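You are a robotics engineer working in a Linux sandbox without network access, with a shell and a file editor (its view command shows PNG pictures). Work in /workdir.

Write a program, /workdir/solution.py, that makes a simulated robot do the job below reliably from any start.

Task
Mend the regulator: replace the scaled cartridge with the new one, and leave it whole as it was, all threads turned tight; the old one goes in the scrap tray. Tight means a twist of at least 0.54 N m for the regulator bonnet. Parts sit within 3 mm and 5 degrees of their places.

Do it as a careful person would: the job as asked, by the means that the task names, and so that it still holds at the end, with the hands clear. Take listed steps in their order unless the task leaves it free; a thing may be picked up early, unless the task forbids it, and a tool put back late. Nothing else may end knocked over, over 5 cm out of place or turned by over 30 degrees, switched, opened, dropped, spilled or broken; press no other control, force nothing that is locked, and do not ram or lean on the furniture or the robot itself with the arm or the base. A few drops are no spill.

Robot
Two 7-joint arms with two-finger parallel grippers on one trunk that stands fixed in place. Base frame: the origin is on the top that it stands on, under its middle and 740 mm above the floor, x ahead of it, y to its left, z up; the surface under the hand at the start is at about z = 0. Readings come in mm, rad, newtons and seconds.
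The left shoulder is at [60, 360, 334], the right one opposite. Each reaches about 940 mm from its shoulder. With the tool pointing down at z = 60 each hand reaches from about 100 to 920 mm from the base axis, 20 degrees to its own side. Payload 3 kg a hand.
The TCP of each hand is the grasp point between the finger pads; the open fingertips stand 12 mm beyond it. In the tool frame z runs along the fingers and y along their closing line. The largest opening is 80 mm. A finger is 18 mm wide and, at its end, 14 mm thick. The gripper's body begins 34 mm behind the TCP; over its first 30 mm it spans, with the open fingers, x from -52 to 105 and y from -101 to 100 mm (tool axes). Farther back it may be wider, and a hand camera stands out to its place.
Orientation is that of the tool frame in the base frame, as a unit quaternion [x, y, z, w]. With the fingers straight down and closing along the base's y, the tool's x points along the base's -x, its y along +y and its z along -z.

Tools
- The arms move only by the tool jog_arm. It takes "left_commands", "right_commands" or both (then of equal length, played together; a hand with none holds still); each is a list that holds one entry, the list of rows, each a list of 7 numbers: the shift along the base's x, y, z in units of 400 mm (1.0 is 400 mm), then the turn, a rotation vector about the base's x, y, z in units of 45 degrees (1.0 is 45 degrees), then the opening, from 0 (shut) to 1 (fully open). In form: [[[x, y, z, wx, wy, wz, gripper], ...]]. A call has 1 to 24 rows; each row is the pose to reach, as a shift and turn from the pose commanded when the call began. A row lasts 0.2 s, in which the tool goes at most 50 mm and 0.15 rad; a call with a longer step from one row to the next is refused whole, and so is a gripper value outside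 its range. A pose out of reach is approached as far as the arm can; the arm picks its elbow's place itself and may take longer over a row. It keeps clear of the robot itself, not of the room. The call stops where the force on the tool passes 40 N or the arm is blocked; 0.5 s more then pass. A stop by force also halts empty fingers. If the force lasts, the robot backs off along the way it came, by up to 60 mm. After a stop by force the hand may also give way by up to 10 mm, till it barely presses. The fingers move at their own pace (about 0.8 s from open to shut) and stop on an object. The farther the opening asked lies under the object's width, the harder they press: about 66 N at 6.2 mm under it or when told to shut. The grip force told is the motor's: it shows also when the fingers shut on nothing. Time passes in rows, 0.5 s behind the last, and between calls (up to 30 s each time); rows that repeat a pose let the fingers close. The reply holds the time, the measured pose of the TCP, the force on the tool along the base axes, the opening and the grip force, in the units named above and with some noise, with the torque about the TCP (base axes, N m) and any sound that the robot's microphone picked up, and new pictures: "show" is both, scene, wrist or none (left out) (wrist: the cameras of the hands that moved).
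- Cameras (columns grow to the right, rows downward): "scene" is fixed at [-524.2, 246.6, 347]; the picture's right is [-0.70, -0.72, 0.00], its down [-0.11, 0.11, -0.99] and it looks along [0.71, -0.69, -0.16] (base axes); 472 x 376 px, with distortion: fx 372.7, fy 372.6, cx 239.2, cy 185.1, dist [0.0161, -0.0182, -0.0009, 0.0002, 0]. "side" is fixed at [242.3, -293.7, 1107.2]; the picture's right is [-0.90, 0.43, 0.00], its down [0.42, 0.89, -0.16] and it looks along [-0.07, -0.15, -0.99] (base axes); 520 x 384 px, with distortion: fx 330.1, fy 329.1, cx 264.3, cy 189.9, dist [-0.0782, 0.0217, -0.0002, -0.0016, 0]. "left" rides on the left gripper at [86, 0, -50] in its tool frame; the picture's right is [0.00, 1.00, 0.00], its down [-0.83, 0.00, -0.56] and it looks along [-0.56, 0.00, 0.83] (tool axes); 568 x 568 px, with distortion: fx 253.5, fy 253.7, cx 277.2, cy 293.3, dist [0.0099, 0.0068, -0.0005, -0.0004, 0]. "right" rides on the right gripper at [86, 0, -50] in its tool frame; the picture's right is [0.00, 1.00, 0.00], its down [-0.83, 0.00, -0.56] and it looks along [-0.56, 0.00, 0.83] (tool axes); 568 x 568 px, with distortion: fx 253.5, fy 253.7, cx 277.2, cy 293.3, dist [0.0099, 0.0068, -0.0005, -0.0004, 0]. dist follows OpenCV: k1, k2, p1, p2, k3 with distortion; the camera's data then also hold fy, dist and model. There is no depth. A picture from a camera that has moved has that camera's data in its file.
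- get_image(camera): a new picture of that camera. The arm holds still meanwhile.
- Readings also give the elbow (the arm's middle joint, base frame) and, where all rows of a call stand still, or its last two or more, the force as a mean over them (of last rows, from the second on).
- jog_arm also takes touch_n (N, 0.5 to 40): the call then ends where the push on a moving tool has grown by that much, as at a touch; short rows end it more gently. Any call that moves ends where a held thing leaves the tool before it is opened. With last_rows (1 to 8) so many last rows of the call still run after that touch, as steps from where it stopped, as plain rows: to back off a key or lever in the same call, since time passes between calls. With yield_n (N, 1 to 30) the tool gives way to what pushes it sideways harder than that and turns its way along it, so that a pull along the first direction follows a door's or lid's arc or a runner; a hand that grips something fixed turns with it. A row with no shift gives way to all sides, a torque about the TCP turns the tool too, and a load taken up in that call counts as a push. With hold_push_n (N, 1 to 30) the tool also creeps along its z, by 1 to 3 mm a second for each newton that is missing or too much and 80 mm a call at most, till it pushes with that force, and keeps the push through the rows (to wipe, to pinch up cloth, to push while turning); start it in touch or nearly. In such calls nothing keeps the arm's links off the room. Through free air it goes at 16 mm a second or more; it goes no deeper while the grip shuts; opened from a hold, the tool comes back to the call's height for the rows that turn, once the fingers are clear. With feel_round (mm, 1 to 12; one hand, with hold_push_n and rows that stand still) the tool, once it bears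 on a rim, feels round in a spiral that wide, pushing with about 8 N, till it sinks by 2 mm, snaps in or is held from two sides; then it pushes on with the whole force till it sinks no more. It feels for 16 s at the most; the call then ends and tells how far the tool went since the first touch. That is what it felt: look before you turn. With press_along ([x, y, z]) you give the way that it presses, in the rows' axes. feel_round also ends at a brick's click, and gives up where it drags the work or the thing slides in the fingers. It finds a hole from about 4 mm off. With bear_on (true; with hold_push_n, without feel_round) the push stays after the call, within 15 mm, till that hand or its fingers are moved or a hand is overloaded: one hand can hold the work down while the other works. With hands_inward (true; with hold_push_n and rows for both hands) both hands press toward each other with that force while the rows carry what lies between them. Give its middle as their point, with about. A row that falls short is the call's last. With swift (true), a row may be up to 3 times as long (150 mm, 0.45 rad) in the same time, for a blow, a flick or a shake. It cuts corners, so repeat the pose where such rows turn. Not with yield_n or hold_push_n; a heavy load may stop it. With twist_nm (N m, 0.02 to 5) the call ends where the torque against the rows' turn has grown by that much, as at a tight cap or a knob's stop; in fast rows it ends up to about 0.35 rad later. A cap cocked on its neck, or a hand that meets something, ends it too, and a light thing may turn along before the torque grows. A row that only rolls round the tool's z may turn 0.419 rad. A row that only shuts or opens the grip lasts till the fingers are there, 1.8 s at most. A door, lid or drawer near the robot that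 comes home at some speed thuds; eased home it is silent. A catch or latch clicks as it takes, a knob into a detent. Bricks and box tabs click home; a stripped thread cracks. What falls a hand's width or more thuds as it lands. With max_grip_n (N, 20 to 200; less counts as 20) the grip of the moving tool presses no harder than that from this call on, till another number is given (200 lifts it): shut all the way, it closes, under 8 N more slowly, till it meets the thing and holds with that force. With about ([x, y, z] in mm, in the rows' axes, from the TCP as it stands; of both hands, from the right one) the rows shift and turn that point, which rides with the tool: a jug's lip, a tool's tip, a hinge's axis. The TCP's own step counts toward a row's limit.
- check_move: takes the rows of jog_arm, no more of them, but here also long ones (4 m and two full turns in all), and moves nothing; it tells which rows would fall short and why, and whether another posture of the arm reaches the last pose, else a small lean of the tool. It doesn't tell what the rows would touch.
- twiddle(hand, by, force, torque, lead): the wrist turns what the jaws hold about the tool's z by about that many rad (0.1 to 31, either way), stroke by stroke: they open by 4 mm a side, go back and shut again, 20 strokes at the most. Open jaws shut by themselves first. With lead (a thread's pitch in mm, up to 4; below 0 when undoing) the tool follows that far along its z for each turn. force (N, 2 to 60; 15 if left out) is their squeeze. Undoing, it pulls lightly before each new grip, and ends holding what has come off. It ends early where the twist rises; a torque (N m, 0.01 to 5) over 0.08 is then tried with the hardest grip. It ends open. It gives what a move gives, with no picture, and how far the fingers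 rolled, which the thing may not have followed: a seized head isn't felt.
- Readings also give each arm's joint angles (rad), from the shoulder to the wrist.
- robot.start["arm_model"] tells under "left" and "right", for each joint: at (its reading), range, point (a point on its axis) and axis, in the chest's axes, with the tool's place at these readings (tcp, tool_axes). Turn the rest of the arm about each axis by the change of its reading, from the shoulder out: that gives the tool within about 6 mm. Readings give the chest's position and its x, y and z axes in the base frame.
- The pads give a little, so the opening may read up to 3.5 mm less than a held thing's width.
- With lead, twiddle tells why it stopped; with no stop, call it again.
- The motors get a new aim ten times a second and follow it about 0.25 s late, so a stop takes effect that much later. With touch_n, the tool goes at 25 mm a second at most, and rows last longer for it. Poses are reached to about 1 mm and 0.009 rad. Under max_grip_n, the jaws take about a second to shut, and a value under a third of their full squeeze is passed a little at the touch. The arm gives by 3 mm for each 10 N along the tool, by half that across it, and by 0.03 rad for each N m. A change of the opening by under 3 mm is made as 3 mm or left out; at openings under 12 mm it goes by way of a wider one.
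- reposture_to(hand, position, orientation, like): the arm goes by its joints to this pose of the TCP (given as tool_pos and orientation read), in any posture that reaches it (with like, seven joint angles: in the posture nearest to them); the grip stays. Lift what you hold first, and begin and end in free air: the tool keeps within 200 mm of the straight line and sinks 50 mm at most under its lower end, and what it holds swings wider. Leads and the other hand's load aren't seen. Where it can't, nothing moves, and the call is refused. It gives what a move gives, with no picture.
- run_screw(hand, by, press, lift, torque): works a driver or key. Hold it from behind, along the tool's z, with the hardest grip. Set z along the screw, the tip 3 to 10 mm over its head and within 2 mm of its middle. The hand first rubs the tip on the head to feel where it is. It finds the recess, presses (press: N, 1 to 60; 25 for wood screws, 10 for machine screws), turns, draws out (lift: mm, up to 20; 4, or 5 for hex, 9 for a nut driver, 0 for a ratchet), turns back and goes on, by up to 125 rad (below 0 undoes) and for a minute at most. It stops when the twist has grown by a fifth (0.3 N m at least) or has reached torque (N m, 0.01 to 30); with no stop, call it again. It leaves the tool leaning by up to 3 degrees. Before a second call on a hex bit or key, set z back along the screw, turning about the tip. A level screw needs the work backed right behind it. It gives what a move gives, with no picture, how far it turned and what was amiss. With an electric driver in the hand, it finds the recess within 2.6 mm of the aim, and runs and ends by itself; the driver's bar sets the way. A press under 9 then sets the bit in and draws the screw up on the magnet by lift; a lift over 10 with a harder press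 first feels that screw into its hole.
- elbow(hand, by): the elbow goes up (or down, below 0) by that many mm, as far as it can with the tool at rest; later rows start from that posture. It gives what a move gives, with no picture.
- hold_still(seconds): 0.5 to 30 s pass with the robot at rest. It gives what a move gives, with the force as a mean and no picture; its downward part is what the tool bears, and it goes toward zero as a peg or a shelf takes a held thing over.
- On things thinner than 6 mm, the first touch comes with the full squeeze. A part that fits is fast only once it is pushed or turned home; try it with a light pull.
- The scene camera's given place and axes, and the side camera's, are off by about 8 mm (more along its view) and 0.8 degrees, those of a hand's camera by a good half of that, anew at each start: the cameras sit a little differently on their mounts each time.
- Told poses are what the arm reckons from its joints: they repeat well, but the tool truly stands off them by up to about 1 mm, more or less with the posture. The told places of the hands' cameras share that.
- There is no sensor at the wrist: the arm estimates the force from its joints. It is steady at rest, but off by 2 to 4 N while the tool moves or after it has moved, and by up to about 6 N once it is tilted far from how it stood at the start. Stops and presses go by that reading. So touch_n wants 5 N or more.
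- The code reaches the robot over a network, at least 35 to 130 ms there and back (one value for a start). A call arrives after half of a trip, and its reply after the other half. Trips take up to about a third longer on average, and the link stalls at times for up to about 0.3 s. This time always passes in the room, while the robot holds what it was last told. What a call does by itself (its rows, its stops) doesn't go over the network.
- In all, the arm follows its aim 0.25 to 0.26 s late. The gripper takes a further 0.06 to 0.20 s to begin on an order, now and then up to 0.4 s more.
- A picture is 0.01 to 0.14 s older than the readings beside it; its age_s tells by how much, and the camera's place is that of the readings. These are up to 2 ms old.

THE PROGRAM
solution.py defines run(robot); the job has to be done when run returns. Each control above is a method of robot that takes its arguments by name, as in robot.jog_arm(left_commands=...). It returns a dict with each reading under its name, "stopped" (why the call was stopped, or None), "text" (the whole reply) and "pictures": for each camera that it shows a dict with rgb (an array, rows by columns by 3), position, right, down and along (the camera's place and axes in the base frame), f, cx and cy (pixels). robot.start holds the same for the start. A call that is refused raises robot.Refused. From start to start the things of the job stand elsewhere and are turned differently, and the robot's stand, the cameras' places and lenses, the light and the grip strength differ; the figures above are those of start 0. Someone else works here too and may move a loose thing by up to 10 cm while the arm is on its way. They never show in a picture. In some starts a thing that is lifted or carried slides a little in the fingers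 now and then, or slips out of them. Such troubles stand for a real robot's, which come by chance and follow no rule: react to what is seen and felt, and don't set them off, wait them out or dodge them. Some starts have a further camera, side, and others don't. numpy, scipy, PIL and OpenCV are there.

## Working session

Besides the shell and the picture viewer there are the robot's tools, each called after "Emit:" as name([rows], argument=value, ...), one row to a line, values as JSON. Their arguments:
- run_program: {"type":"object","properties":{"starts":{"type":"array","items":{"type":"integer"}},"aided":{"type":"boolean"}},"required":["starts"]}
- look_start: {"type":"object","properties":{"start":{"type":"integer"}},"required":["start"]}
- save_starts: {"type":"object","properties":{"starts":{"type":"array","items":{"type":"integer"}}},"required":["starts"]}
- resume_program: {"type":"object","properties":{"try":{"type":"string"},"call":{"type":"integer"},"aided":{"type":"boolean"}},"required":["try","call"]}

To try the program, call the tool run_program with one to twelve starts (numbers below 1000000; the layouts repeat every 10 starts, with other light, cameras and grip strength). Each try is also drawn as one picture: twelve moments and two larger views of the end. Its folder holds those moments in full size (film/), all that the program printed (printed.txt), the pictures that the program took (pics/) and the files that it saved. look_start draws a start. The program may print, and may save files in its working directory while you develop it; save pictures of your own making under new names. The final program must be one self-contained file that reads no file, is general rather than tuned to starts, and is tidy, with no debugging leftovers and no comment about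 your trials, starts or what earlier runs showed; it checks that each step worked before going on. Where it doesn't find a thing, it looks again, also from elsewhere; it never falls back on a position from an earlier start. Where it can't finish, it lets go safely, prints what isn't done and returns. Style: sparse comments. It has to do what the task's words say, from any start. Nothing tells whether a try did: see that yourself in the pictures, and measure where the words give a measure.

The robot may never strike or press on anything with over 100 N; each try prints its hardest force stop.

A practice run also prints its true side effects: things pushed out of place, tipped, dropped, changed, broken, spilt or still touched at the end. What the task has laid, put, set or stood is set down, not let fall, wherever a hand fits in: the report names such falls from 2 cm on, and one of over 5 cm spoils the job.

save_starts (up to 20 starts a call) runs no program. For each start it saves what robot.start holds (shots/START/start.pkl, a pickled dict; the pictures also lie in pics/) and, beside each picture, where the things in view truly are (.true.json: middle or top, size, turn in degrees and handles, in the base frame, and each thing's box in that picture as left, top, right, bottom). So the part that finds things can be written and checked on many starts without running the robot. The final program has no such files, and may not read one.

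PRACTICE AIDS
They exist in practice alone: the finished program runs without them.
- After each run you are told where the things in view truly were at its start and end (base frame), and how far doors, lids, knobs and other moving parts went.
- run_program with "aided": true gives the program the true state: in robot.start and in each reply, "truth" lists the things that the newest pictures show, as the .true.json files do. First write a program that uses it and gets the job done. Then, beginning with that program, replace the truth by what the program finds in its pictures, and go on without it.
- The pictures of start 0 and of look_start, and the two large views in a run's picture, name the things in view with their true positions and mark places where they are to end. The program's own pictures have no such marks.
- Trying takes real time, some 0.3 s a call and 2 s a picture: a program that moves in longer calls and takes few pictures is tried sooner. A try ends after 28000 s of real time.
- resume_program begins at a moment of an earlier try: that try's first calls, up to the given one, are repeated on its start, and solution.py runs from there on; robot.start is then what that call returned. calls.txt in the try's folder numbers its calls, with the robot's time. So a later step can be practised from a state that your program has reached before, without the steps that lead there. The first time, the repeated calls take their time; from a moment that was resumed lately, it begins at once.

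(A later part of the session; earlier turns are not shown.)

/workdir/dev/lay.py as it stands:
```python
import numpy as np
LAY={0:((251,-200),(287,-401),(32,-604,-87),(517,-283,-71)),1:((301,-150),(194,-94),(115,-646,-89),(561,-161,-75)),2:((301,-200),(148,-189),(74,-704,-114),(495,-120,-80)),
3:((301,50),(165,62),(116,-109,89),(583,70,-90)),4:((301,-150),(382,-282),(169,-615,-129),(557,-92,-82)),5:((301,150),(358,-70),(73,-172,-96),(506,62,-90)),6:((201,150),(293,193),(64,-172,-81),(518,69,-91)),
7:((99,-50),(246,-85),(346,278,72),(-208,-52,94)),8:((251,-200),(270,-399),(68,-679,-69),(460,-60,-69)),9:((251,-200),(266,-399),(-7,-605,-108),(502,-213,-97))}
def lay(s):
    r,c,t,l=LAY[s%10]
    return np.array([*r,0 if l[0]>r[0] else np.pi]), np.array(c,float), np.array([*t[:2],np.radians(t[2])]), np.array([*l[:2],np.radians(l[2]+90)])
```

```bash
cd /workdir; sed -n 331,610p src/e_job.py
```

```text
                yaw = None if grasp.turn is None else place.yaw + grasp.turn
                source = self.station(hand, grip_point(part, place, grasp), beside, yaw, grasp.lean, opening=grasp.opening)
                goal = source.room >= 3 and grasp.final is not None and self.best_station(hand, goals, touch, grasp.final, source.q)
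                direct = goal and goal.room >= 6
                merit = min(source.room, goal.room if direct else 20, 20) - handicap - 20 * (grasp.final is not None and not direct)
                if source.room >= 3 and merit > best[0]:
                    best = merit, hand, grasp, source, direct and goal
        if len(best) == 1:
            if part not in self.bench.stack:
                self.nudge(part)
            self.bench.lose(part, place.xy)
            raise Trouble(f'the {part.name} is out of clear reach', 3)
        _, hand, grasp, source, goal = best
        self.tried_grasps.append((part, place.xy, grasp))
        self.pick(hand, part, source, grasp)
        return hand, goal

    def fetch(self, part, goals, touch):
        """A part that cannot be taken to a goal at once is put in the open, for the next try."""
        hand, goal = self.lift(part, goals, touch)
        if not goal:
            self.park(hand, self.hands)
            raise Trouble(f'the {part.name} cannot be taken all the way')
        return hand, goal

    def set_down(self, hand, station, z, touch):
        """Lowers the held part until it rests, which should be on a top at the height z; gives its Place."""
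        part, grasp, orientation = hand.part, hand.grasp, down(station.yaw, station.lean)
        position = at(station.xy, z + grasp.stance.z - (orientation @ grasp.point)[2])
        self.descend(hand, position + 18 * UP, orientation, touch)
        if not hand.feel(at(position, z), orientation, step=0.8, expected=position[2]) or hand.pos[2] > position[2] + 14:
            raise Trouble(f'the {part.name} did not come to rest')
        yaw = 0.0 if grasp.stance.rise == UPRIGHT else grasp.stance.yaw + hand.yaw
        place = Place((hand.pos + hand.rot @ grasp.point)[:2], yaw, grasp.stance.rise, z + grasp.stance.z)
        hand.release()
        return place

    def park(self, hand, takers=None):
        """Puts the held part on the mat, the way it was when picked up."""
        part, stance = hand.part, hand.grasp.stance
        spots = []
        for xy in self.bench.spots(takers or [hand]):
            if len(spots) < 12 and all(norm(xy - other) > 60 for other in spots + self.tried_spots):
                spots.append(xy)
        if not spots:
            raise Trouble(f'no free place for the {part.name}')
        station = self.best_station(hand, [at(xy, max(stance.z, 17)) for xy in spots], [], hand.grasp.lean)
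        self.tried_spots.append(station.xy)
        self.visit(hand, station)
        if not self.bench.is_bare(self.look(hand), station.xy):
            raise Trouble(f'no free place for the {part.name}')
        self.bench.put(part, self.set_down(hand, station, 0, []))
        self.rise(hand)

    def fit(self, part, blocked, seated, force=LIGHT):
        """Lowers a part into the regulator until its foot is at the height seated; where it lands at blocked, feels round."""
        self.recall(part)
        if self.bench.foot(part) < seated + 4:
            return
        goal = at(self.bench.regulator, seated + part.hold)
        hand, station = self.fetch(part, [goal], ['regulator'])
        self.visit(hand, station)
        orientation = down(station.yaw, station.lean)
        home = goal - orientation @ hand.grasp.point
        self.descend(hand, home + (blocked - seated + 15) * UP, orientation, ['regulator'])
        for offset in SEARCH:
            hand.go(at(home + offset, hand.pos[2]), orientation, within=0.5)
            hand.feel(home + offset - (8 + force / 3) * UP, orientation, force, 1.0, home[2])
            # A part that has slid in the fingers hangs lower, so that the hand stops higher.
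            if hand.pos[2] - home[2] < min(blocked - seated - 3.5, 16):
                self.bench.seat(part, seated)
                hand.release()
                self.rise(hand)
                return
            hand.shift(4 * UP)
        raise Trouble(f'the {part.name} does not go in')

    # The bonnet's thread

    def reach_bonnet(self):
        if self.main is None:
            strokes, hand = self.choose_main()
            self.visit(hand, strokes)
            views = []
            for way in (-0.4, 0.4):
                hand.go(at(strokes.xy, HOVER), down(strokes.yaw + way * strokes.sweep))
                views.append(self.look(hand))
            self.bench.see_regulator(views)
            self.strokes, self.main = strokes, hand
        self.approach(self.main, BONNET, self.strokes, straight(BONNET))
        return self.main, self.strokes

    def regrip(self, way):
        """Takes the bonnet afresh, at this share of the stroke from its middle."""
        hand, place = self.main, self.bench.places[BONNET]
        hand.open(BONNET.width + PLAY)
        hand.tie_aim()
        hand.go(at(place.xy, place.z), down(self.strokes.yaw + way * self.strokes.sweep), turn_step=0.14)
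        hand.grip(BONNET, BONNET.width)

    def follow_thread(self, turn):
        self.bench.seat(BONNET, np.clip(self.bench.foot(BONNET) + LEAD * turn / TURN, BONNET.seat, THREAD_START + 1))

    def centre(self, grips):
        """Shut fingers stand evenly about the bonnet, which tells where its axis is along their closing line."""
        hand, pose = self.main, self.bench.regulator
        grips.append((hand.rot[:2, 1], hand.pos[:2]))
        lines = np.array([line for line, _ in grips])
        offsets = np.array([line @ (xy - pose[:2]) for line, xy in grips])
        self.bench.move_regulator(pose + at(np.linalg.solve(lines.T @ lines + 0.02 * np.eye(2), lines.T @ offsets), 0))

    def unscrew(self):
        hand, strokes = self.reach_bonnet()
        grips = []
        for way in (0.5, -0.1):
            self.regrip(way)
            self.centre(grips)
        for stroke in range(int(6 * TURN / strokes.sweep)):
            self.regrip(-0.5)
            self.centre(grips)
            if hand.shift((LEAD * strokes.sweep / TURN + 1.5) * UP, strokes.sweep * UP, turn_step=0.25 if stroke else 0.1):
                raise Trouble('the bonnet does not turn')
            self.centre(grips)
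            self.follow_thread(strokes.sweep)
            if self.bench.foot(BONNET) > THREAD_START - 2 and not hand.shift(12 * UP, step=1.5, touch=7):
                self.bench.seat(BONNET, hand.pos[2] - BONNET.hold)
                self.hold(hand, BONNET, straight(BONNET))
                self.rise(hand)
                return
        raise Trouble('the bonnet does not come off')

    def tighten(self, slack):
        """Turns on in small steps while the thread resists; True once it is tight, or the fingers slip at a twist high enough."""
        twists = []
        for _ in range(11):
            self.main.shift((0, 0, 0), -0.04 * UP)
            twists.append(self.main.twist - slack)
            if min(twists[-2:]) > TIGHT - 0.1 and twists[-1] > TIGHT and len(twists) > 1:
                return True
            if len(twists) > 2 and max(twists[-3:]) < 0.25:
                return False
        return np.mean(twists[-5:]) > TIGHT - 0.15

    def screw_on(self):
        self.fit(BONNET, 89, THREAD_START)
        hand, strokes = self.reach_bonnet()
        slack = []
        for _ in range(int(7 * TURN / strokes.sweep)):
            self.regrip(0.5)
            slack.append(hand.twist)
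            left, before = self.bench.foot(BONNET) - BONNET.seat, hand.yaw
            stopped = hand.shift(-(LEAD * strokes.sweep / TURN + 0.7) * UP, -strokes.sweep * UP,
                                 turn_step=0.16 if left > 1.5 else 0.1, twist_nm=0.3)
            turn = (before - hand.yaw + 0.3) % TURN - 0.3
            self.follow_thread(-turn)
            if stopped and turn < strokes.sweep - 0.45 and self.tighten(np.mean(slack)):
                if left - LEAD * turn / TURN > 2.5:
                    break
                hand.open(BONNET.width + PLAY)
                self.rise(hand)
                return
        hand.open(BONNET.width + PLAY)
        self.rise(hand)
        self.unscrew()
        raise Trouble('the bonnet does not run home on its thread')

    # The steps

    def take_bonnet_off(self):
        self.recall(BONNET)
        if BONNET in self.bench.stack:
            self.unscrew()
            self.park(self.main)

    def take_spring_out(self):
        self.recall(SPRING)
        if SPRING in self.bench.stack:
            hand, _ = self.lift(SPRING, [at(self.bench.regulator, SPRING.seat + SPRING.hold)], ['regulator'])
            self.park(hand)

    def scrap_old(self):
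        def places():
            return placed([(0, 0, 0), (0, 25, 0), (0, -25, 0), (12, 0, 0), (-12, 0, 0)], bench.tray) + (RAISED + height) * UP
        bench = self.bench
        self.recall(OLD)
        if self.scrapped:
            return
        _, height = stance_of(OLD, bench.places[OLD])
        hand, station = self.fetch(OLD, places(), ['tray'])
        for _ in range(4):
            self.visit(hand, station)
            bench.see_tray(self.look(hand))
            if norm(places()[:, :2] - station.xy).min() < 10:
                bench.put(OLD, self.set_down(hand, station, RAISED, ['tray']))
                self.scrapped = True
                self.rise(hand)
                return
            station = self.best_station(hand, places(), ['tray'], station.lean)
        raise Trouble('the scrap tray does not stay in its place')

    def fit_new(self):
        self.fit(NEW, 74, NEW.seat, FIRM)
        self.check_home(NEW, press=True)

    def fit_spring(self):
        self.fit(SPRING, 93, SPRING.seat)
        self.check_home(SPRING)

    def check_home(self, part, press=False):
        self.probe(part, press)
        if self.bench.foot(part) > part.seat + 2.5:
            raise Trouble(f'the {part.name} does not go home')

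    def stand_clear(self):
        for hand in self.hands:
            self.retire(hand)

    def recover(self):
        """After a trouble: the hands come up, and a part that is still held goes onto the bench."""
        for hand in self.hands:
            if hand.lost:
                self.bench.lose(hand.lost, hand.pos[:2], STRAY)
                hand.lost = None
            if hand.part in self.bench.stack:
                hand.release()
            self.rise(hand)
            if hand.part:
                self.park(hand)

    def let_go(self):
        """Lowers what cannot be parked onto whatever is under it."""
        for hand in self.hands:
            if hand.part and hand.feel(at(hand.pos, 0), hand.aim_rot):
                hand.release()
                self.rise(hand)

    def attempt(self, step, tries):
        """Gives None when the step has worked, else its last trouble."""
        trouble = None
        while tries > 0:
            try:
                if trouble:
                    self.recover()
                return step()
            except Trouble as found:
                trouble = found
                tries -= found.tries
        return trouble

    def run(self):
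        steps = [('find the regulator, the scrap tray and the new cartridge', self.survey, 8),
                 ('take the bonnet off', self.take_bonnet_off, 8),
                 ('take the spring out', self.take_spring_out, 8),
                 ('put the old cartridge in the scrap tray', self.scrap_old, 16),
                 ('fit the new cartridge', self.fit_new, 16),
                 ('fit the spring', self.fit_spring, 16),
                 ('screw the bonnet on tight', self.screw_on, 16),
                 ('move the hands clear', self.stand_clear, 3)]
        for n, (name, step, tries) in enumerate(steps):
            trouble = self.attempt(step, tries)
            if trouble:
                if self.attempt(self.recover, 3):
                    self.attempt(self.let_go, 1)
                elif step == self.scrap_old and OLD not in self.bench.stack:
                    print(f'Not done, as {trouble}: {name}.')
                    continue
                print(f'Stopped, as {trouble}. Not done: ' + '; '.join(name for name, _, _ in steps[n:]) + '.')
                return


def run(robot):
    Job(robot).run()
```

```bash
cd /workdir; cat src/c_hand.py; cat dev/hooks.py dev/drop.py
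```

```text
# Moving a hand

class Refusal(Trouble):
    """The robot did not take a call."""


class Cramped(Trouble):
    """The arm fell short of a pose."""


class Hand:
    """One arm with its gripper and camera; readings is shared by both and always holds the latest reply."""

    def __init__(self, robot, name, readings):
        self.robot, self.name, self.readings = robot, name, readings
        self.arm = Arm(robot.start, name)
        self.opening, self.aim, self.aim_rot = min(self.gap, 80), self.pos, self.rot
        self.part = self.grasp = self.lost = None
        camera = robot.start['pictures'][name]
        self.camera_place = (camera['position'] - self.pos) @ self.rot
        self.camera_axes = np.array([camera[key] for key in ('right', 'down', 'along')]) @ self.rot
        self.mount = np.zeros(6)
        self.rest = self.perch = None

    def read(self, key):
        return np.array(self.readings[f'{self.name}_{key}'], float)

    pos = property(lambda self: self.read('tool_pos'))
    rot = property(lambda self: Rotation.from_quat(self.read('orientation')).as_matrix())
    yaw = property(lambda self: np.arctan2(-self.rot[0, 1], self.rot[1, 1]))
    q = property(lambda self: self.read('joint angles'))
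    gap = property(lambda self: float(self.read('finger_gap')))
    force = property(lambda self: self.read('force'))
    resting = property(lambda self: abs(self.q - self.rest).max() < 0.35)
    twist = property(lambda self: self.read('ft_torque')[2])

    def call(self, control, **arguments):
        try:
            reply = getattr(self.robot, control)(**arguments)
        except self.robot.Refused as refusal:
            raise Refusal(f'a move was refused ({refusal})')
        self.readings.update(reply)
        if reply['stopped']:
            self.aim, self.aim_rot = self.pos, self.rot
        if self.part and self.gap < 7:
            self.lost, self.part = self.part, None
            raise Trouble(f'the {self.lost.name} slipped out of the fingers')
        return reply['stopped']

    def jog(self, shifts, turns, **options):
        """Rows of shifts and turns from the aim, which is the pose last commanded; gives the reason of a stop."""
        rows = [[*map(float, shift / 400), *map(float, turn / (np.pi / 4)), self.opening / 80] for shift, turn in zip(shifts, turns)]
        self.aim = self.aim + shifts[-1]
        self.aim_rot = Rotation.from_rotvec(turns[-1]).as_matrix() @ self.aim_rot
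        return self.call('jog_arm', **{f'{self.name}_commands': [rows]}, **options)

    def tie_aim(self):
        """Without a load the hand stands within a hair of its aim."""
        self.aim = np.clip(self.aim, self.pos - 0.7, self.pos + 0.7)
        turn = Rotation.from_matrix(self.aim_rot @ self.rot.T).as_rotvec()
        self.aim_rot = Rotation.from_rotvec(np.clip(turn, -0.007, 0.007)).as_matrix() @ self.rot

    def shift(self, by, turn=(0, 0, 0), step=35.0, turn_step=0.13, touch=None, **options):
        by, turn, slack = np.array(by, float), np.array(turn, float), self.force
        count = int(max(norm(by) / step, norm(turn) / turn_step)) + 1
        for first in range(0, count, 22):
            if touch:
                options['touch_n'] = float(np.clip(touch - (slack - self.force) @ unit(by), 5, touch))
            shares = np.arange(1, min(22, count - first) + 1) / count
            shares = np.append(shares, shares[-1])
            stopped = self.jog(np.outer(shares, by), np.outer(shares, turn), **options)
            if stopped:
                return stopped
        return None

    def toward(self, position, orientation, **options):
        return self.shift(position - self.aim, Rotation.from_matrix(orientation @ self.aim_rot.T).as_rotvec(), **options)

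    def go(self, position, orientation, within=2.0, **options):
        """A straight move through free air."""
        for _ in range(3):
            stopped = self.toward(position, orientation, **options)
            if stopped:
                raise Trouble(f'the {self.name} hand was stopped on its way ({stopped})')
            self.tie_aim()
            if norm(position - self.aim) < within:
                return
        if norm(position - self.aim) > 3:
            raise Cramped(f'the {self.name} hand did not reach its aim')

    def feel(self, position, orientation, force=LIGHT, step=4.0, expected=np.inf):
        """Goes down until it touches at the expected height, or twice at another; False if the way was free."""
        for _ in range(6):
            if not self.toward(position, orientation, step=step, touch=force):
                return False
            if abs(self.pos[2] - expected) < 1.8:
                break
            expected, step = self.pos[2], min(step, 1.3)
            self.aim[:2] = position[:2]
            self.shift(2.5 * UP)
        return True

    def set_opening(self, opening):
        self.opening = float(min(opening, 80))
        if opening:
            self.part = None
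        self.jog(np.zeros((3, 3)), np.zeros((3, 3)))

    def open(self, opening):
        for _ in range(3):
            self.set_opening(opening)
            if self.gap > self.opening - 4:
                return

    def release(self):
        self.open(self.gap + PLAY)

    def grip(self, part, width):
        opening = self.opening
        self.set_opening(0)
        if abs(self.gap - width) > 3 if width else self.gap < 9:
            self.lost = part
            self.open(opening)
            raise Trouble(f'the fingers did not find the {part.name}')
        self.part = part

    def travel(self, planner, goal):
        """Goes by the joints along a planned path, and plans again where the arm has strayed from it."""
        for _ in range(10):
            last = self.q
            for corner in planner.path(last, goal):
                count = int(max(abs(corner - last)[:6].max() / 0.6, abs(corner - last)[6] / 1.2)) + 1
                if not all(self.step(planner, q) for q in np.linspace(last, corner, count + 1)[1:]):
                    break
                last = corner
            if norm(self.pos - self.arm.pose(goal)[0]) < 5 and abs(self.q - goal).max() < 0.7:
                return
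        raise Trouble(f'the {self.name} arm did not keep to its path')

    def step(self, planner, q):
        position, orientation = self.arm.pose(q)
        try:
            stopped = self.call('reposture_to', hand=self.name, position=position.tolist(), like=q.tolist(),
                                orientation=Rotation.from_matrix(orientation).as_quat().tolist())
        except Refusal:
            # Close to the robot itself only plain moves are taken.
            poses = [self.arm.pose(between) for between in np.linspace(self.q, q, 4)[1:]]
            if planner.follow(self.q, poses, None)[0][0] < -5:
                raise
            for pose in poses:
                self.go(*pose)
        else:
            if stopped:
                raise Trouble(f'the {self.name} arm was stopped on its way ({stopped})')
            self.aim, self.aim_rot = position, orientation
        return abs(self.q - q).max() < 0.35

# ---------------- development hooks ----------------
import pickle as _pk, time as _tm, traceback as _tb, inspect as _in
np.set_printoptions(precision=2, suppress=True, linewidth=220)
SEEN = {}
_LOG = open('log.txt', 'w', buffering=1)
_print = print
EVENTS = []
def log(*a): _print(*a, file=_LOG)
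def event(*a): log('!!', *a); EVENTS.append(' '.join(map(str, a))[:170])
def print(*a): event('PRINT', *a)
class Spy:
    def __init__(s, robot):
        s._r = robot; s.start = robot.start; s.Refused = robot.Refused; s.n = 0; s.k = 0; s.last = dict(robot.start); s.t0 = _tm.process_time(); s.held = {}
        s.see(robot.start)
        _pk.dump(robot.start, open('p00.pkl', 'wb'))
    def see(s, r):
        t = r.get('truth') or []
        for x in (t['things'] if isinstance(t, dict) else t):
            if x['name'] == 'scrap tray' and 'top' not in x: continue
            old = SEEN.get(x['name']); c = np.array(x.get('centre', x.get('top')))
            near = min(norm(c - s.last[h+'_tool_pos']) for h in ('left', 'right'))
            if old and near > 45 and x['name'] not in s.held and norm(c - old.get('centre', old.get('top'))) > 3 and old.get('near', 99) > 45:
                event(s.n, 'MOVED', x['name'], old.get('centre', old.get('top')), c, x.get('tilt'))
            SEEN[x['name']] = {**x, 'near': near, 'n': s.n}
    def __getattr__(s, name):
        def f(**kw):
            s.n += 1
            who = '>'.join(fr.function for fr in reversed(_in.stack(0)[1:10]) if fr.function not in ('call', 'jog', 'run', 'shift', 'toward', '<module>', 'f', '_run', 'main', 'step', 'attempt', '<genexpr>', '<lambda>', '_run_code', '_run_module_as_main', 'set_opening', 'look', 'look_round'))
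            cpu = _tm.process_time() - s.t0
            try: r = getattr(s._r, name)(**kw)
            except Exception as e:
                s.n -= 1; s.t0 = _tm.process_time()
                event(s.n, who[-30:], 'REFUSED', e); log('    ', kw.get('hand'), s.last.get(kw.get('hand', '')+'_joint angles'), np.round(kw.get('like', []), 3).tolist()); raise
            s.t0 = _tm.process_time()
            if name == 'get_image':
                s.k += 1; s.see(r)
                _pk.dump({'pic': r['pictures'][kw['camera']], 'cam': kw['camera'], 'read': {k: v for k, v in s.last.items() if k not in ('pictures', 'truth')}, 'truth': r.get('truth'), 'seen': SEEN, 'who': who}, open('p%02d.pkl' % s.k, 'wb'))
                log(s.n, who[-40:], 'PIC p%02d' % s.k, 'cpu%.1f' % cpu if cpu > 1 else ''); return r
            s.last.update(r); s.see(r)
            h = kw.get('hand') or ('left' if 'left_commands' in kw else 'right')
            R = Rotation.from_quat(r[h+'_orientation']).as_matrix()
            extra = [x for x in r['text'].split('\n') if x and not x.startswith(('head ', 'left_', 'right_', 'chest', 'clock', 'left joints', 'right joints', 'stops so far', 'stopped', 'head pan'))]
            dev = 'dev %.2f' % abs(np.array(r[h+'_joint angles']) - kw['like']).max() if 'like' in kw else ''
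            held, now = '', {}
            if r[h+'_finger_force'] > 10:
                for k, t in SEEN.items():
                    if 'centre' in t and ('cartridge' in k or 'regulator' in k) and t['n'] == s.n:
                        d = np.array(t['centre']) - r[h+'_tool_pos']
                        if norm(d) < 36 and abs(t['size'][0] - {0: 40, 1: 24, 2: 54}[int(np.searchsorted([20, 29], r[h+'_finger_gap']))]) < 3:
                            held += '[%s %s t%s]' % (k[-6:], np.round(d @ R, 0), t.get('tilt')); now[k] = d @ R
                            if k in s.held and norm(now[k] - s.held[k]) > 2.2 and 'screw' not in who: event(s.n, who[-25:], 'SLID', k, s.held[k], now[k], 't', t.get('tilt'))
            s.held = now
            stop = str(r['stopped'] or '')
            if stop and 'as much as was asked' not in stop and 'by the amount asked' not in stop: event(s.n, who[-25:], stop[:130])
            if extra: event(s.n, who[-25:], extra)
            log(s.n, who[-40:], h[0], 't%.0f' % r['clock'], 'cpu%.1f' % cpu if cpu > 1 else '', r[h+'_tool_pos'], 'y%.1f' % np.degrees(np.arctan2(-R[0,1], R[1,1])), 'F', r[h+'_force'], 'T', r[h+'_ft_torque'][2], 'g', r[h+'_finger_gap'], dev, held, 'STOP' if stop else '')
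            return r
        return f
_init = Trouble.__init__
def _ti(s, *a): _init(s, *a); event(SPY[0].n, 'TROUBLE', a[0]) if not isinstance(s, Refusal) else None
Trouble.__init__ = _ti
def _wrap(obj, name, fmt):
    f = getattr(obj, name) if not isinstance(obj, dict) else obj[name]
    def g(*a, **k):
        r = f(*a, **k); log('   #', name, *fmt(r, *a)); return r
    setattr(obj, name, g) if not isinstance(obj, dict) else obj.__setitem__(name, g)
def _tr(part):
    t = [v for k, v in SEEN.items() if part.name.replace('old', 'scaled') in k]
    return ('true', t[0].get('centre'), t[0].get('tilt'), t[0].get('yaw')) if t else ()
_wrap(globals(), 'find_part', lambda r, v, part, *a: (part.name, '%.2f' % r[0], r[1] and np.r_[r[1].xy, r[1].yaw, r[1].rise], *_tr(part)))
_wrap(globals(), 'trace', lambda r, *a: (r[0], '%.2f' % r[1]))
_wrap(Job, 'station', lambda r, s, hand, pos, *a: (hand.name[0], pos, 'yaw %.2f lean %.2f sweep %.1f room %.0f' % r[2:]))
_wrap(Bench, 'read', lambda r, s, *a: (r, s.regulator, s.tray, s.leaflet))
_wrap(Bench, 'see_tray', lambda r, s, *a: (r, s.tray))
SPY = []
_run = run
def run(robot):
    SPY.append(Spy(robot))
    try: _run(SPY[0]); event('END t%.0f calls %d cpu %.0f' % (SPY[0].last['clock'], SPY[0].n, _tm.process_time()))
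    except Exception as e: log(_tb.format_exc()); event('EXC', repr(e), [f.name for f in _tb.extract_tb(e.__traceback__)][-5:])
    for e in EVENTS[-6:]: _print(e)

# ---------------- practice only: lets go of each carried part once ----------------
_DONE = set(); _RNG = []; WHICH = globals().get('WHICH', ('take_bonnet_off', 'take_spring_out', 'scrap_old', 'fit_new', 'fit_spring', 'screw_on'))
def _step_name():
    names = [f.function for f in _in.stack(0)]
    return next((n for n in ('take_bonnet_off', 'take_spring_out', 'scrap_old', 'fit_new', 'screw_on', 'fit_spring') if n in names), None)
def _maybe(hand, way, chance):
    if not _RNG: _RNG.append(np.random.default_rng(int(np.asarray(hand.robot.start['pictures']['left']['rgb'], int).sum())))
    name = _step_name()
    if hand.part and name in WHICH and name not in _DONE and _RNG[0].random() < chance:
        _DONE.add(name); event(SPY[0].n, 'INJECT', hand.part.name, hand.pos)
        way = np.array(way, float); n = 4; wait = _RNG[0].integers(0, 3)
        rows = [[*map(float, way * (k + 1) / n / 400), 0, 0, 0, 0 if k < wait else (hand.gap + 9) / 80] for k in range(n)]
        r = hand.robot.jog_arm(**{hand.name + '_commands': [rows]}); hand.readings.update(r); hand.aim, hand.aim_rot = hand.pos, hand.rot
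        hand.robot.hold_still(seconds=2)
        hand.set_opening(0)
_hstep = Hand.step
def _hs(hand, planner, q):
    way = hand.arm.pose(q)[0] - hand.pos
    _maybe(hand, unit(way) * min(norm(way), 110), 0.5)
    return _hstep(hand, planner, q)
Hand.step = _hs
_jrise = Job.rise
def _jr(job, hand):
    if hand.part and hand.pos[2] < 140:
        hand.go(at(hand.aim, 140), hand.aim_rot, within=5)
        _maybe(hand, (0, 0, 70), 0.3)
    return _jrise(job, hand)
Job.rise = _jr
_jfind = Job.find
def _jf(job, part, near):
    try: _jfind(job, part, near)
    finally:
        p = job.bench.places.get(part); t = [v for k, v in SEEN.items() if part.name.replace('old', 'scaled') in k and 'spanner' not in k][0]
        event(SPY[0].n, 'FIND', part.name, p and np.round(at(p.xy, p.z) + (part.height / 2 - part.hold) * axis_of(p.yaw, p.rise)), p and '%.1f' % p.rise, 'true', t['centre'], t['tilt'], 'n', t['n'], 'rel', np.round((t['centre'] - at(job.bench.regulator, 0)) @ spin(job.bench.regulator[2])))
Job.find = _jf
```

```bash
cd /workdir; cat src/b_plan.py
```

```text
# Kinematics, obstacles and planning

class Arm:
    """An arm's kinematics, with balls that cover its links and its hand."""

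    def __init__(self, start, name):
        model = start['arm_model'][name]
        chest, axes = np.array(start['chest position']), np.array(start['chest axes'])
        self.zero = np.array(model['at'])
        self.low, self.high = np.array(model['range']).T
        self.point = np.array(model['point']) @ axes + chest
        self.axis = unit(np.array(model['axis']) @ axes)
        self.tcp = np.array(model['tcp']) @ axes + chest
        self.tool = Rotation.from_matrix((np.array(model['tool_axes']) @ axes).T).as_matrix()
        self.cross = np.cross(np.eye(3), self.axis[:, None])
        self.shoulder, elbow, wrist = self.point[[1, 3, 5]]
        upper = unit(self.point[2] - self.shoulder)
        fore = self.axis[4] * np.sign(self.axis[4] @ (wrist - elbow))
        side = self.axis[5] * (-1 if name == 'left' else 1)
        rods = [(1, self.shoulder - 60 * self.axis[1], self.shoulder + 60 * self.axis[1], 65, 3),
                (1, self.shoulder - 165 * UP, self.shoulder - 100 * UP, 68, 2),
                (2, self.shoulder + 90 * upper, self.shoulder + 225 * upper, 62, 3),
                (3, elbow - 55 * self.axis[3], elbow + 55 * self.axis[3], 60, 3),
                (4, wrist - 310 * fore, wrist - 215 * fore, 60, 3),
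                (5, wrist - 160 * fore + 65 * side, wrist - 60 * fore + 85 * side, 42, 3),
                (5, wrist + 80 * side, wrist, 52, 3)]
        hand = [(6, (0, 0, -242), (0, 0, -142), 50, 3), (7, (0, 0, -110), (0, 0, -110), 48, 1),
                (7, (0, -68, -80), (0, 68, -80), 33, 5),
                (7, (-11, -82, -54), (-11, 82, -54), 20, 7), (7, (11, -82, -54), (11, 82, -54), 20, 7),
                (7, (48, 0, -72), (86, 0, -56), 22, 3), (7, (-33, 0, -56), (-33, 0, -56), 21, 1),
                (7, (0, -13, -22), (0, 13, -22), 15, 2), (7, (0, -7, 0), (0, 7, 0), 12, 2),
                (7, (0, 0, 0), (0, 0, 32), 27, 2)]
        rods += [(link, self.tcp + self.tool @ a, self.tcp + self.tool @ b, r, n) for link, a, b, r, n in hand]
        self.link = np.concatenate([[link] * n for link, _, _, _, n in rods])
        self.ball = np.concatenate([np.linspace(a, b, n) for _, a, b, _, n in rods])
        self.radius = np.concatenate([[float(r)] * n for _, _, _, r, n in rods])
        from_end = np.arange(len(self.link))[::-1]
        self.load, self.finger = from_end < 2, (from_end >= 2) & (from_end < 6)
        self.spread = np.outer(self.finger * np.sign((self.ball - self.tcp) @ self.tool[:, 1]), self.tool[:, 1] / 2)
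        self.pairs = np.nonzero((self.link[:, None] <= 2) & (self.link >= 5) | (self.link[:, None] == 3) & (self.link >= 6))

    def frames(self, q):
        turn = np.atleast_2d(q) - self.zero
        sin, cos = np.sin(turn)[..., None, None], np.cos(turn)[..., None, None]
        step = np.eye(3) + sin * self.cross + (1 - cos) * (self.cross @ self.cross)
        rot, shift = np.tile(np.eye(3), (len(turn), 8, 1, 1)), np.zeros((len(turn), 8, 3))
        for j in range(7):
            rot[:, j + 1] = rot[:, j] @ step[:, j]
            shift[:, j + 1] = shift[:, j] + (rot[:, j] - rot[:, j + 1]) @ self.point[j]
        return rot, shift

    def pose(self, q):
        tcp, tool, _ = self.motion(q)
        return tcp[0], tool[0]

    def balls(self, q, opening=80):
        rot, shift = self.frames(q)
        return np.einsum('nkij,kj->nki', rot[:, self.link], self.ball + opening * self.spread) + shift[:, self.link]

    def motion(self, q):
        """The tool's pose, and its motion by each joint with 300 mm counted as one rad."""
        rot, shift = self.frames(q)
        tcp = rot[:, 7] @ self.tcp + shift[:, 7]
        axis = np.einsum('nkij,kj->nki', rot[:, :7], self.axis)
        point = np.einsum('nkij,kj->nki', rot[:, :7], self.point) + shift[:, :7]
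        return tcp, rot[:, 7] @ self.tool, np.concatenate([np.cross(axis, tcp[:, None] - point) / 300, axis], 2)

    def agility(self, q):
        return np.linalg.svd(self.motion(q)[2], compute_uv=False)[:, -1]

    def solve(self, q, position, orientation, rounds):
        """Least joint motion from the postures q to a pose; also gives what was left to go."""
        q = np.array(np.atleast_2d(q), float)
        for _ in range(rounds):
            tcp, tool, moves = self.motion(q)
            turn = Rotation.from_matrix(orientation @ tool.transpose(0, 2, 1)).as_rotvec()
            error = np.concatenate([(position - tcp) / 300, turn], 1)
            step = (moves @ np.linalg.solve(moves.transpose(0, 2, 1) @ moves + 1e-4 * np.eye(6), error[..., None]))[..., 0]
            q = np.clip(q + step / np.maximum(1, 2 * abs(step).max(1))[:, None], self.low, self.high)
        return q, 300 * norm(error)


def box(pose, low, high):
    middle, half = np.add(low, high) / 2, np.subtract(high, low) / 2
    rot = spin(pose[2])

    def distance(p):
        out = abs((p - at(pose, 0)) @ rot - middle) - half
        return norm(np.maximum(out, 0)) + np.minimum(out.max(-1), 0)
    return distance


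def prism(side, above):
    """The distance from an upright shape, given those from its side and its top."""
    return np.hypot(np.maximum(side, 0), np.maximum(above, 0)) + np.minimum(np.maximum(side, above), 0)


def pillar(xy, radius, top):
    return lambda p: prism(norm(p[..., :2] - xy[:2]) - radius, p[..., 2] - top)


def rod(a, b, radius):
    a, along = np.array(a, float), np.subtract(b, a)

    def distance(p):
        share = np.clip((p - a) @ along / (along @ along), 0, 1)
        return norm(p - a - share[..., None] * along) - radius
    return distance


def union(*shapes):
    return lambda p: np.min([shape(p) for shape in shapes], 0)


def leaflet_shape(pose):
    body, face = box(pose, (-100, -214, 0), (100, 214, 268)), spin(pose[2]) @ [-0.892, 0, 0.451]
    return lambda p: np.maximum(body(p), (p - at(pose, 0)) @ face - 90)


def tray_shape(pose):
    outside, inside = box(pose, (-51, -66, 0), (51, 66, 26)), box(pose, (-46, -61, RAISED), (46, 61, 500))
    return lambda p: np.maximum(outside(p), -inside(p))


def regulator_shape(pose):
    return union(box(pose, (-45, -130, 0), (45, 130, RAISED)), box(pose, (-7, -118, 0), (7, 118, 48)), pillar(pose, 27, 78),
                 *(rod(*placed([(0, -half, 46), (0, half, 46)], pose), radius) for half, radius in ((123, 14), (63, 22))))


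def part_shape(part, place):
    heights = np.linspace(part.profile[0][0], part.profile[-1][0], 7)
    radii = np.interp(heights, *zip(*part.profile))
    centres = at(place.xy, place.z) + np.outer(heights - part.hold, axis_of(place.yaw, place.rise))
    return lambda p: (norm(p[..., None, :] - centres) - radii).min(-1)


def walls_shape(pose):
    """The walls behind and beside the bench, with their pipes; pose is the regulator's."""
    return union(box(pose, (450, -3000, 0), (3000, 3000, 3000)), box(pose, (390, -3000, 580), (3000, 3000, 900)),
                 box(pose, (-3000, -3000, 0), (3000, -770, 3000)))


def stand_shape(arms):
    origin = np.zeros(3)
    feet = [box(at(arm.shoulder, 0), low, high) for arm in arms
            for low, high in (((-155, -95, 0), (22, 95, 25)), ((-150, -70, 0), (0, 70, 140)))]
    feet += [pillar(arm.shoulder, radius, top) for arm in arms for radius, top in ((72, 20), (67, 50), (60, 140))]
    return union(pillar(origin, 56, 85), box(origin, (-112, -37, 60), (57, 37, 114)), rod((0, 0, 100), (-180, 0, 1000), 24),
                 box(origin, (-300, -130, 900), (-40, 130, 1200)), *feet)


def line(a, b):
    return np.linspace(a, b, int(abs(b - a).max() / 0.04) + 2)


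def grow(tree, aim, clear):
    branch = tree[np.argmin(norm(np.array([branch[-1] for branch in tree]) - aim))]
    steps = line(branch[-1], aim)
    reach = np.cumprod(clear(steps)).sum()
    if reach < min(4, len(steps)):
        return None
    tree.append(branch + [steps[reach - 1 if reach == len(steps) else reach - 2]])
    return tree[-1]


def shorten(way, clear):
    dense = np.vstack([np.linspace(a, b, 4, endpoint=False) for a, b in zip(way, way[1:])] + [way[-1]])
    short, i = [dense[0]], 0
    while i < len(dense) - 1:
        i = next((j for j in range(len(dense) - 1, i + 1, -1) if clear(line(dense[i], dense[j])).all()), i + 1)
        short.append(dense[i])
    return short


Station = namedtuple('Station', 'q xy yaw lean sweep room')


class Planner:
    """Finds postures and joint paths for one arm that keep clear of the room and the other arm."""

    def __init__(self, arm, shapes, other, opening, loaded):
        self.arm, self.shapes, self.opening, self.loaded = arm, shapes, opening, loaded
        self.used = ~arm.load | loaded
        self.others = other[0].balls(other[1])[0][~other[0].load], other[0].radius[~other[0].load]

    def gaps(self, balls, touch):
        """Clearance of the arm's balls from the room. At work the hand may come close to the bench and to the things named in
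        touch, and the fingers feel their way past the others."""
        arm = self.arm
        gaps = {name: shape(balls) - arm.radius for name, shape in self.shapes.items()}
        gaps['bench'] = balls[..., 2] - arm.radius - (75 if touch is None else np.array([75] * 6 + [25, 0])[arm.link])
        if touch is None:
            return np.min(list(gaps.values()), 0)
        for name in gaps.keys() & {'bench', *touch}:
            gaps[name] = np.where(arm.finger | arm.load, np.inf, gaps[name] * np.where(arm.link == 7, 4, 1))
        return np.min(list(gaps.values()), 0) + 10 * arm.finger

    def hand_room(self, position, orientation, touch):
        """Clearance of the hand alone on its way down to a pose."""
        arm = self.arm
        balls = position + (arm.ball + self.opening * arm.spread - arm.tcp) @ arm.tool @ orientation.T
        return self.gaps(balls + np.arange(0, 90, 10)[:, None, None] * UP, touch)[:, self.used & (arm.link == 7)].min()

    def room(self, q, touch=None):
        """Clearance of the postures q from the room, the other arm, the arm itself and its joints' limits."""
        arm = self.arm
        balls = arm.balls(q, self.opening)
        centres, radii = self.others
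        squares = (balls ** 2).sum(-1)[..., None] + (centres ** 2).sum(-1) - 2 * balls @ centres.T
        gaps = np.minimum(self.gaps(balls, touch), (np.sqrt(abs(squares)) - radii).min(-1) - arm.radius - 10)
        gap = (gaps - np.where(arm.link < 6, 12, 0))[:, self.used & (arm.link > 1)].min(1)
        a, b = arm.pairs
        own = (norm(balls[:, a] - balls[:, b]) - arm.radius[a] - arm.radius[b])[:, self.used[b]].min(1)
        limits = np.minimum(q - arm.low, arm.high - q).reshape(-1, 7).min(1)
        return np.minimum.reduce([gap, own, 250 * limits])

    def follow(self, q, poses, touch):
        """Clearance and ease of straight moves through the poses, and the postures at their end."""
        room, ease = self.room(q, touch), np.inf
        for position, orientation in poses:
            ahead, miss = self.arm.solve(q, position, orientation, 4)
            room = np.minimum(room, self.room(ahead, touch))
            jump = abs(ahead - q)[:, :6].max(1)
            ease = np.minimum(ease, np.min([200 - 200 * miss, 130 - 200 * jump, 250 * self.arm.agility(ahead) - 18], 0))
            q = ahead
        return room, ease, q

    def seeds(self, position, count):
        arm = self.arm
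        q = RANDOM.normal([0, 0, 0, 2.2, 0, 1.2, -0.8], [0.9, 0.7, 0.9, 0.5, 0.9, 0.5, 1.5], (count, 7))
        aim = position - arm.shoulder
        q[:, 0] += np.arctan2(aim[1], aim[0]) * np.sign(arm.axis[0, 2])
        return np.clip(q, arm.low + 0.1, arm.high - 0.1)

    def best(self, near, position, yaw, lean, judge):
        """Evolves postures for a position, and the yaw if none is given; gives the best one with its yaw and its room by judge."""
        arm, loose = self.arm, yaw is None
        q = np.vstack([self.seeds(position, 260), near + RANDOM.normal(0, 0.2, (60, 7))])
        yaws = RANDOM.uniform(-np.pi, np.pi, len(q)) if loose else np.full(len(q), yaw)
        pool = []
        for spread, rounds in ((0.3, 25), (0.2, 9), (0.12, 7), (0.06, 6), (0, 6)):
            q, miss = arm.solve(q, position, down(yaws, lean), rounds)
            q, yaws = q[miss < 0.5], yaws[miss < 0.5]
            if len(q):
                room = judge(q, yaws)
                merit = np.minimum(room, 35) + 0.05 * np.minimum(room, 90) - 2.5 * norm((q - near) * [1, 1, 1, 1, 1, 1, 0.4])
                pool = sorted(pool + list(zip(merit, q, yaws, room)), key=lambda entry: -entry[0])[:24]
            if not pool:
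                return near, 0.0, -np.inf
            parents = [pool[i % len(pool)] for i in range(96)]
            q = np.array([entry[1] for entry in parents]) + RANDOM.normal(0, spread, (96, 7))
            yaws = np.array([entry[2] for entry in parents]) + RANDOM.normal(0, spread * loose, 96)
        return pool[0][1:]

    def station(self, near, position, touch, yaw=None, lean=0.0, sweep=0.0):
        """A posture from which the hand can go straight down to a position, and turn there by half of sweep either way."""
        def judge(q, yaws):
            *rooms, bottom = self.follow(q, [(between, down(yaws, lean)) for between in np.linspace(top, position, 5)[1:]], touch)
            for way in (-0.5, 0.5) if sweep else ():
                turns = way * np.linspace(0, sweep, int(sweep / 0.7) + 2)[1:]
                rooms += self.follow(bottom, [(position, down(yaws + turn)) for turn in turns], touch)[:2]
            return np.min([self.room(q), *rooms], 0)
        top = at(position, max(position[2], HOVER))
        q, yaw, room = self.best(near, top, yaw, lean, judge)
        return Station(q, position[:2], yaw, lean, sweep, room)

    def path(self, start, goal):
        """Joint waypoints from start to goal. A load goes the straight way where it can, else the shortest of a few."""
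        ends = np.array([start, goal])
        rooms = self.room(ends)
        for margin, tries in ((22, 0),) * self.loaded + ((32, 150), (20, 300), (8, 1000)):
            def clear(q):
                near_an_end = (rooms - 40 / margin + margin * abs(q[:, None] - ends).max(2)).min(1)
                return self.room(q) >= np.minimum(margin, near_an_end)
            if clear(line(start, goal)).all():
                return [goal]
            way = self.detour(start, goal, clear, tries)
            if way:
                ways = filter(None, [way] + [self.detour(start, goal, clear, tries // 2) for _ in range(5 * self.loaded)])
                return min(ways, key=self.length)[1:]
        raise Trouble('no clear path for the arm')

    def length(self, way):
        places = self.arm.motion(np.vstack([line(a, b) for a, b in zip(way, way[1:])]))[0]
        return norm(np.diff(places, axis=0) * [1, 1, 2]).sum()

    def detour(self, start, goal, clear, tries):
        """Grows a tree from each end until the two meet."""
        trees = [[[start]], [[goal]]]
        for n in range(tries):
            grown, other = trees[n % 2], trees[1 - n % 2]
            aim = start + RANDOM.uniform() * (goal - start) + RANDOM.normal(0, 0.3 + n / 600, 7)
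            branch = grow(grown, np.clip(aim, self.arm.low, self.arm.high), clear)
            meeting = branch and grow(other, branch[-1], clear)
            if meeting and np.allclose(meeting[-1], branch[-1]):
                way = branch + meeting[-2::-1]
                return shorten(way[::-1] if n % 2 else way, clear)
        return None
```

```bash
cd /workdir; cat dev/data.py; echo ------; cat /tmp/c11.py; echo ------; cat /tmp/d5.py; echo -----; cat /tmp/c10.py; ls runs | tail -30; cat dev/log.sh
```

```text
import sys, glob, pickle, time, re, types, numpy as np
sys.path.insert(0,'/workdir/dev')
for _f in ['a_head','b_plan','c_hand']+[x.split('/')[-1][:-3] for x in sorted(glob.glob('/workdir/src/d_*.py'))]:
    exec(compile(open(f'/workdir/src/{_f}.py').read(), _f, 'exec'))
from lay import lay
np.set_printoptions(precision=2, suppress=True, linewidth=200)
class Run:
    def __init__(s, d, most=60):
        s.d = d; s.n = int(d.split('start')[-1]); s.reg, s.new, s.tray, s.leaf = lay(s.n)
        s.start = pickle.load(open(glob.glob(d+'/p00*.pkl')[0], 'rb'))
        s.readings = dict(s.start); robot = types.SimpleNamespace(start=s.start)
        s.hands = {h: Hand(robot, h, s.readings) for h in ('right', 'left')}
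        s.files = sorted([f for f in glob.glob(d+'/p*.pkl') if 'p00' not in f], key=lambda f: int(re.findall(r'p(\d+)\.pkl', f)[0]))
        s.recs = [pickle.load(open(f, 'rb')) for f in s.files[:most]]
    def view(s, i):
        r = s.recs[i]; s.readings.update(r['read'])
        return View(r['pic'], s.hands[r['cam']], list(s.hands.values()))
    def start_view(s, cam):
        s.readings.update(s.start)
        return View(s.start['pictures'][cam], s.hands[cam], list(s.hands.values()))
    def idx(s, word): return [i for i, r in enumerate(s.recs) if word in r['who']]
    def true(s, i, name):
        for t in s.recs[i]['truth'] or []:
            if name in t['name']: return t
def runs(*pats):
    for p in pats or ('009*', '011*'):
        for d in sorted(glob.glob('/workdir/runs/'+p)): yield Run(d)
def big(v, k=2): return cv2.resize(np.ascontiguousarray(v.rgb[:, :, ::-1].astype(np.uint8)), None, fx=k, fy=k, interpolation=cv2.INTER_CUBIC)
def dots(im, v, pts, col=(0,255,255), k=2, r=1):
    for p in v.project(np.array(pts, float).reshape(-1, 3)):
        if np.isfinite(p).all() and abs(p).max() < 3000: cv2.circle(im, tuple((((p+.5)*k-.5)*16).astype(int)), r*16, col, -1, cv2.LINE_AA, 4)
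def crop(im, v, c, half, k=2):
    u = (v.project(np.array(c, float))*k).astype(int); pad = cv2.copyMakeBorder(im, *[3000]*4, cv2.BORDER_CONSTANT)
    u = np.clip(u, -2000, 3000) + 3000
    return pad[u[1]-half:u[1]+half, u[0]-half:u[0]+half].copy()
from mont import mont
def calibrate(r):
    for cam in ('right', 'left'):
        find_mount([r.start_view(cam)] + [r.view(i) for i in r.idx('survey') if r.recs[i]['cam'] == cam])
def tactile(r):
    L = [l for l in open(r.d + '/log.txt') if 'unscrew>grip' in l]
    P = np.array([eval(re.search(r'\[[^\]]*\]', l).group(0)) for l in L[3:]])
    return P[:, :2].mean(0) if len(P) else np.zeros(2)
def setdowns(r):
    out={}
    try: L=open(r.d+'/log.txt').read().split('\n')
    except: return out
    for l in L:
        if 'park>set_down>feel' in l and 'STOP' in l and not l.startswith('!!'):
            g=float(re.search(r' g ([\d.]+)',l).group(1)); out['bonnet' if g>29 else 'spring']=np.array(eval(re.search(r'\[[^\]]*\]', l).group(0)))[:2]
    return out
def rebuild(r):
    """Bench as the survey gave it."""
    calibrate(r); H=list(r.hands.values()); b=Bench(H)
    V=[r.start_view(c) for c in ("right","left")]+[r.view(i) for i in r.idx("survey")][:4]; b.read(V); b.V=V
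    for p in (OLD,SPRING,BONNET): b.seat(p,p.seat)
    b.put(NEW,Place(r.new,0,UPRIGHT,53.5)); b.note_clutter(V); return b
NAMES={NEW:'new cartridge',OLD:'scaled cartridge',SPRING:'regulator spring',BONNET:'regulator bonnet'}
def sync(r,i,b,target):
    """Puts the parts where they were last truly seen."""
    seen=r.recs[i]['seen']
    for p,nm in NAMES.items():
        b.take(p); t=seen.get(nm)
        if p is target or not t: continue
        c=np.array(t['centre'])
        if norm(c[:2]-b.regulator[:2])<10: b.seat(p,p.seat)
        elif t.get('tilt',0)<20 and c[2]<50: b.put(p,Place(c[:2],0,UPRIGHT,p.hold))
def middle(part,place): return at(place.xy,place.z)+(part.height/2-part.hold)*axis_of(place.yaw,place.rise)
------
# every 'find' view of run 015: best score at the true part and elsewhere
import sys; sys.path.insert(0,'/workdir/dev')
from data import *
byname={p.name:p for p in NAMES}
for s in sys.argv[1:]:
    r=Run('/workdir/runs/015_start'+s,45); b=rebuild(r); L=open(r.d+'/log.txt').read().split('\n'); last=None; out=''; n=0
    for k,l in enumerate(L):
        m=re.search(r'find PIC p(\d+)',l)
        if not m or int(m.group(1))>45: continue
        nm=next(x for x in L[k:] if 'find_part' in x); part=next(p for p in NAMES if p.name in nm[:32]); i=int(m.group(1))-1
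        if part is not last: print(out,flush=True); out='%s %s: '%(s,part.name); last=part; n=0
        n+=1
        if n>5: continue
        sync(r,i,b,part); c=np.array(r.recs[i]['seen'][NAMES[part]]['centre'])
        cs=[np.array(x['seen'][NAMES[part]]['centre']) for x in r.recs[i:i+4]]
        sc,p=b.seek(part,[r.view(i)],c[:2],800,part.stances)
        out+=' | %.2f %s %.0f'%(sc,'U' if p.rise==UPRIGHT else 'L',min(norm(middle(part,p)-c) for c in cs)) if p else ' | -'
    print(out,flush=True)
------
import sys; sys.path.insert(0,'/workdir/dev')
from data import *
exec(open('/workdir/dev/data.py').read().split('def rebuild')[0][-0:0])
r=Run('/workdir/runs/016_start68',30); b=rebuild(r); c=np.array((371,236,21.)); ims=[]
for p in (OLD,SPRING,BONNET): b.take(p)
b.seat(NEW,38)
for i in (14,15,17,19):
    v=r.view(i); print(b.seek(SPRING,[v],c[:2],40,SPRING.stances))
    ims.append(crop(big(v,4),v,c,120,4))
    for k in ('wiry','unknown','ground'): ims.append(crop(cv2.cvtColor(cv2.resize(np.uint8(v.layers[k]*255),None,fx=4,fy=4),cv2.COLOR_GRAY2BGR),v,c,120,4))
m=np.dstack([b.top*80,b.bare[0]*120,b.clutter*255]).astype(np.uint8)[::-1,::-1][40:200,10:240]
mont(ims,'/workdir/view/a.png',8); a=cv2.imread('/workdir/view/a.png'); m=cv2.resize(m,None,fx=4,fy=4,interpolation=0); m=cv2.copyMakeBorder(m,0,0,0,a.shape[1]-m.shape[1],0)
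cv2.imwrite('/workdir/view/a.png',np.vstack([a,m]))
-----
import sys; sys.path.insert(0,'/workdir/dev')
from data import *
for r in runs(*sys.argv[1:]):
    b=rebuild(r); cl=b.fixed.pop('clutter'); b.take(NEW)
    S=[b.seek(NEW,[v],b.regulator,800,NEW.stances[:1]) for v in b.V]
    T=[s for s,p in S if p and norm(p.xy-r.new)<20]; F=[s for s,p in S if p and norm(p.xy-r.new)>20]
    out='T %.2f F %.2f'%(max(T+[0]),max(F+[0])); b.fixed['clutter']=cl
    V=[r.view(i) for i in r.idx('reach_bonnet')[:2]]; b.see_regulator(V); out+=' reg %s'%(b.regulator[:2]-r.reg[:2]).round(1)
    for i in r.idx('approach')[:6]:
        w=r.recs[i]['who']; part=NEW if 'fit_new' in w else BONNET if 'screw_on' in w else SPRING
        t=r.true(i,NAMES[part])
        if 'scrap' in w or not t or t['tilt']>20: continue
        sync(r,i,b,part)
        v=r.view(i); s,p=b.seek(part,[v],np.array(t['centre'][:2]),136,part.stances[:1])
        pose,sh=trace([v],round_rim(part,p[2:]),np.r_[p.xy,p.yaw],contrast(part),(5,3,2))
        out+=' | %s %.2f %.1f %.2f'%(part.name[0],s,norm(pose[:2]-t['centre'][:2]),sh)
    print(r.n,out,flush=True)
014_start52
014_start54
014_start55
014_start56
014_start57
014_start59
015_start25
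015_start40
015_start41
015_start42
015_start43
015_start44
015_start45
015_start46
015_start47
015_start48
015_start49
015_start54
016_start60
016_start61
016_start62
016_start63
016_start64
016_start65
016_start66
016_start67
016_start68
016_start69
016_start70
016_start71
#!/bin/bash
sed -E 's/ +/ /g; s/, /,/g' /workdir/runs/$1*/log.txt | awk -v a=${2:-0} -v b=${3:-9999} '{if ($1+0>0) n=$1+0} n>=a && n<=b' | cut -c1-${4:-190}
```

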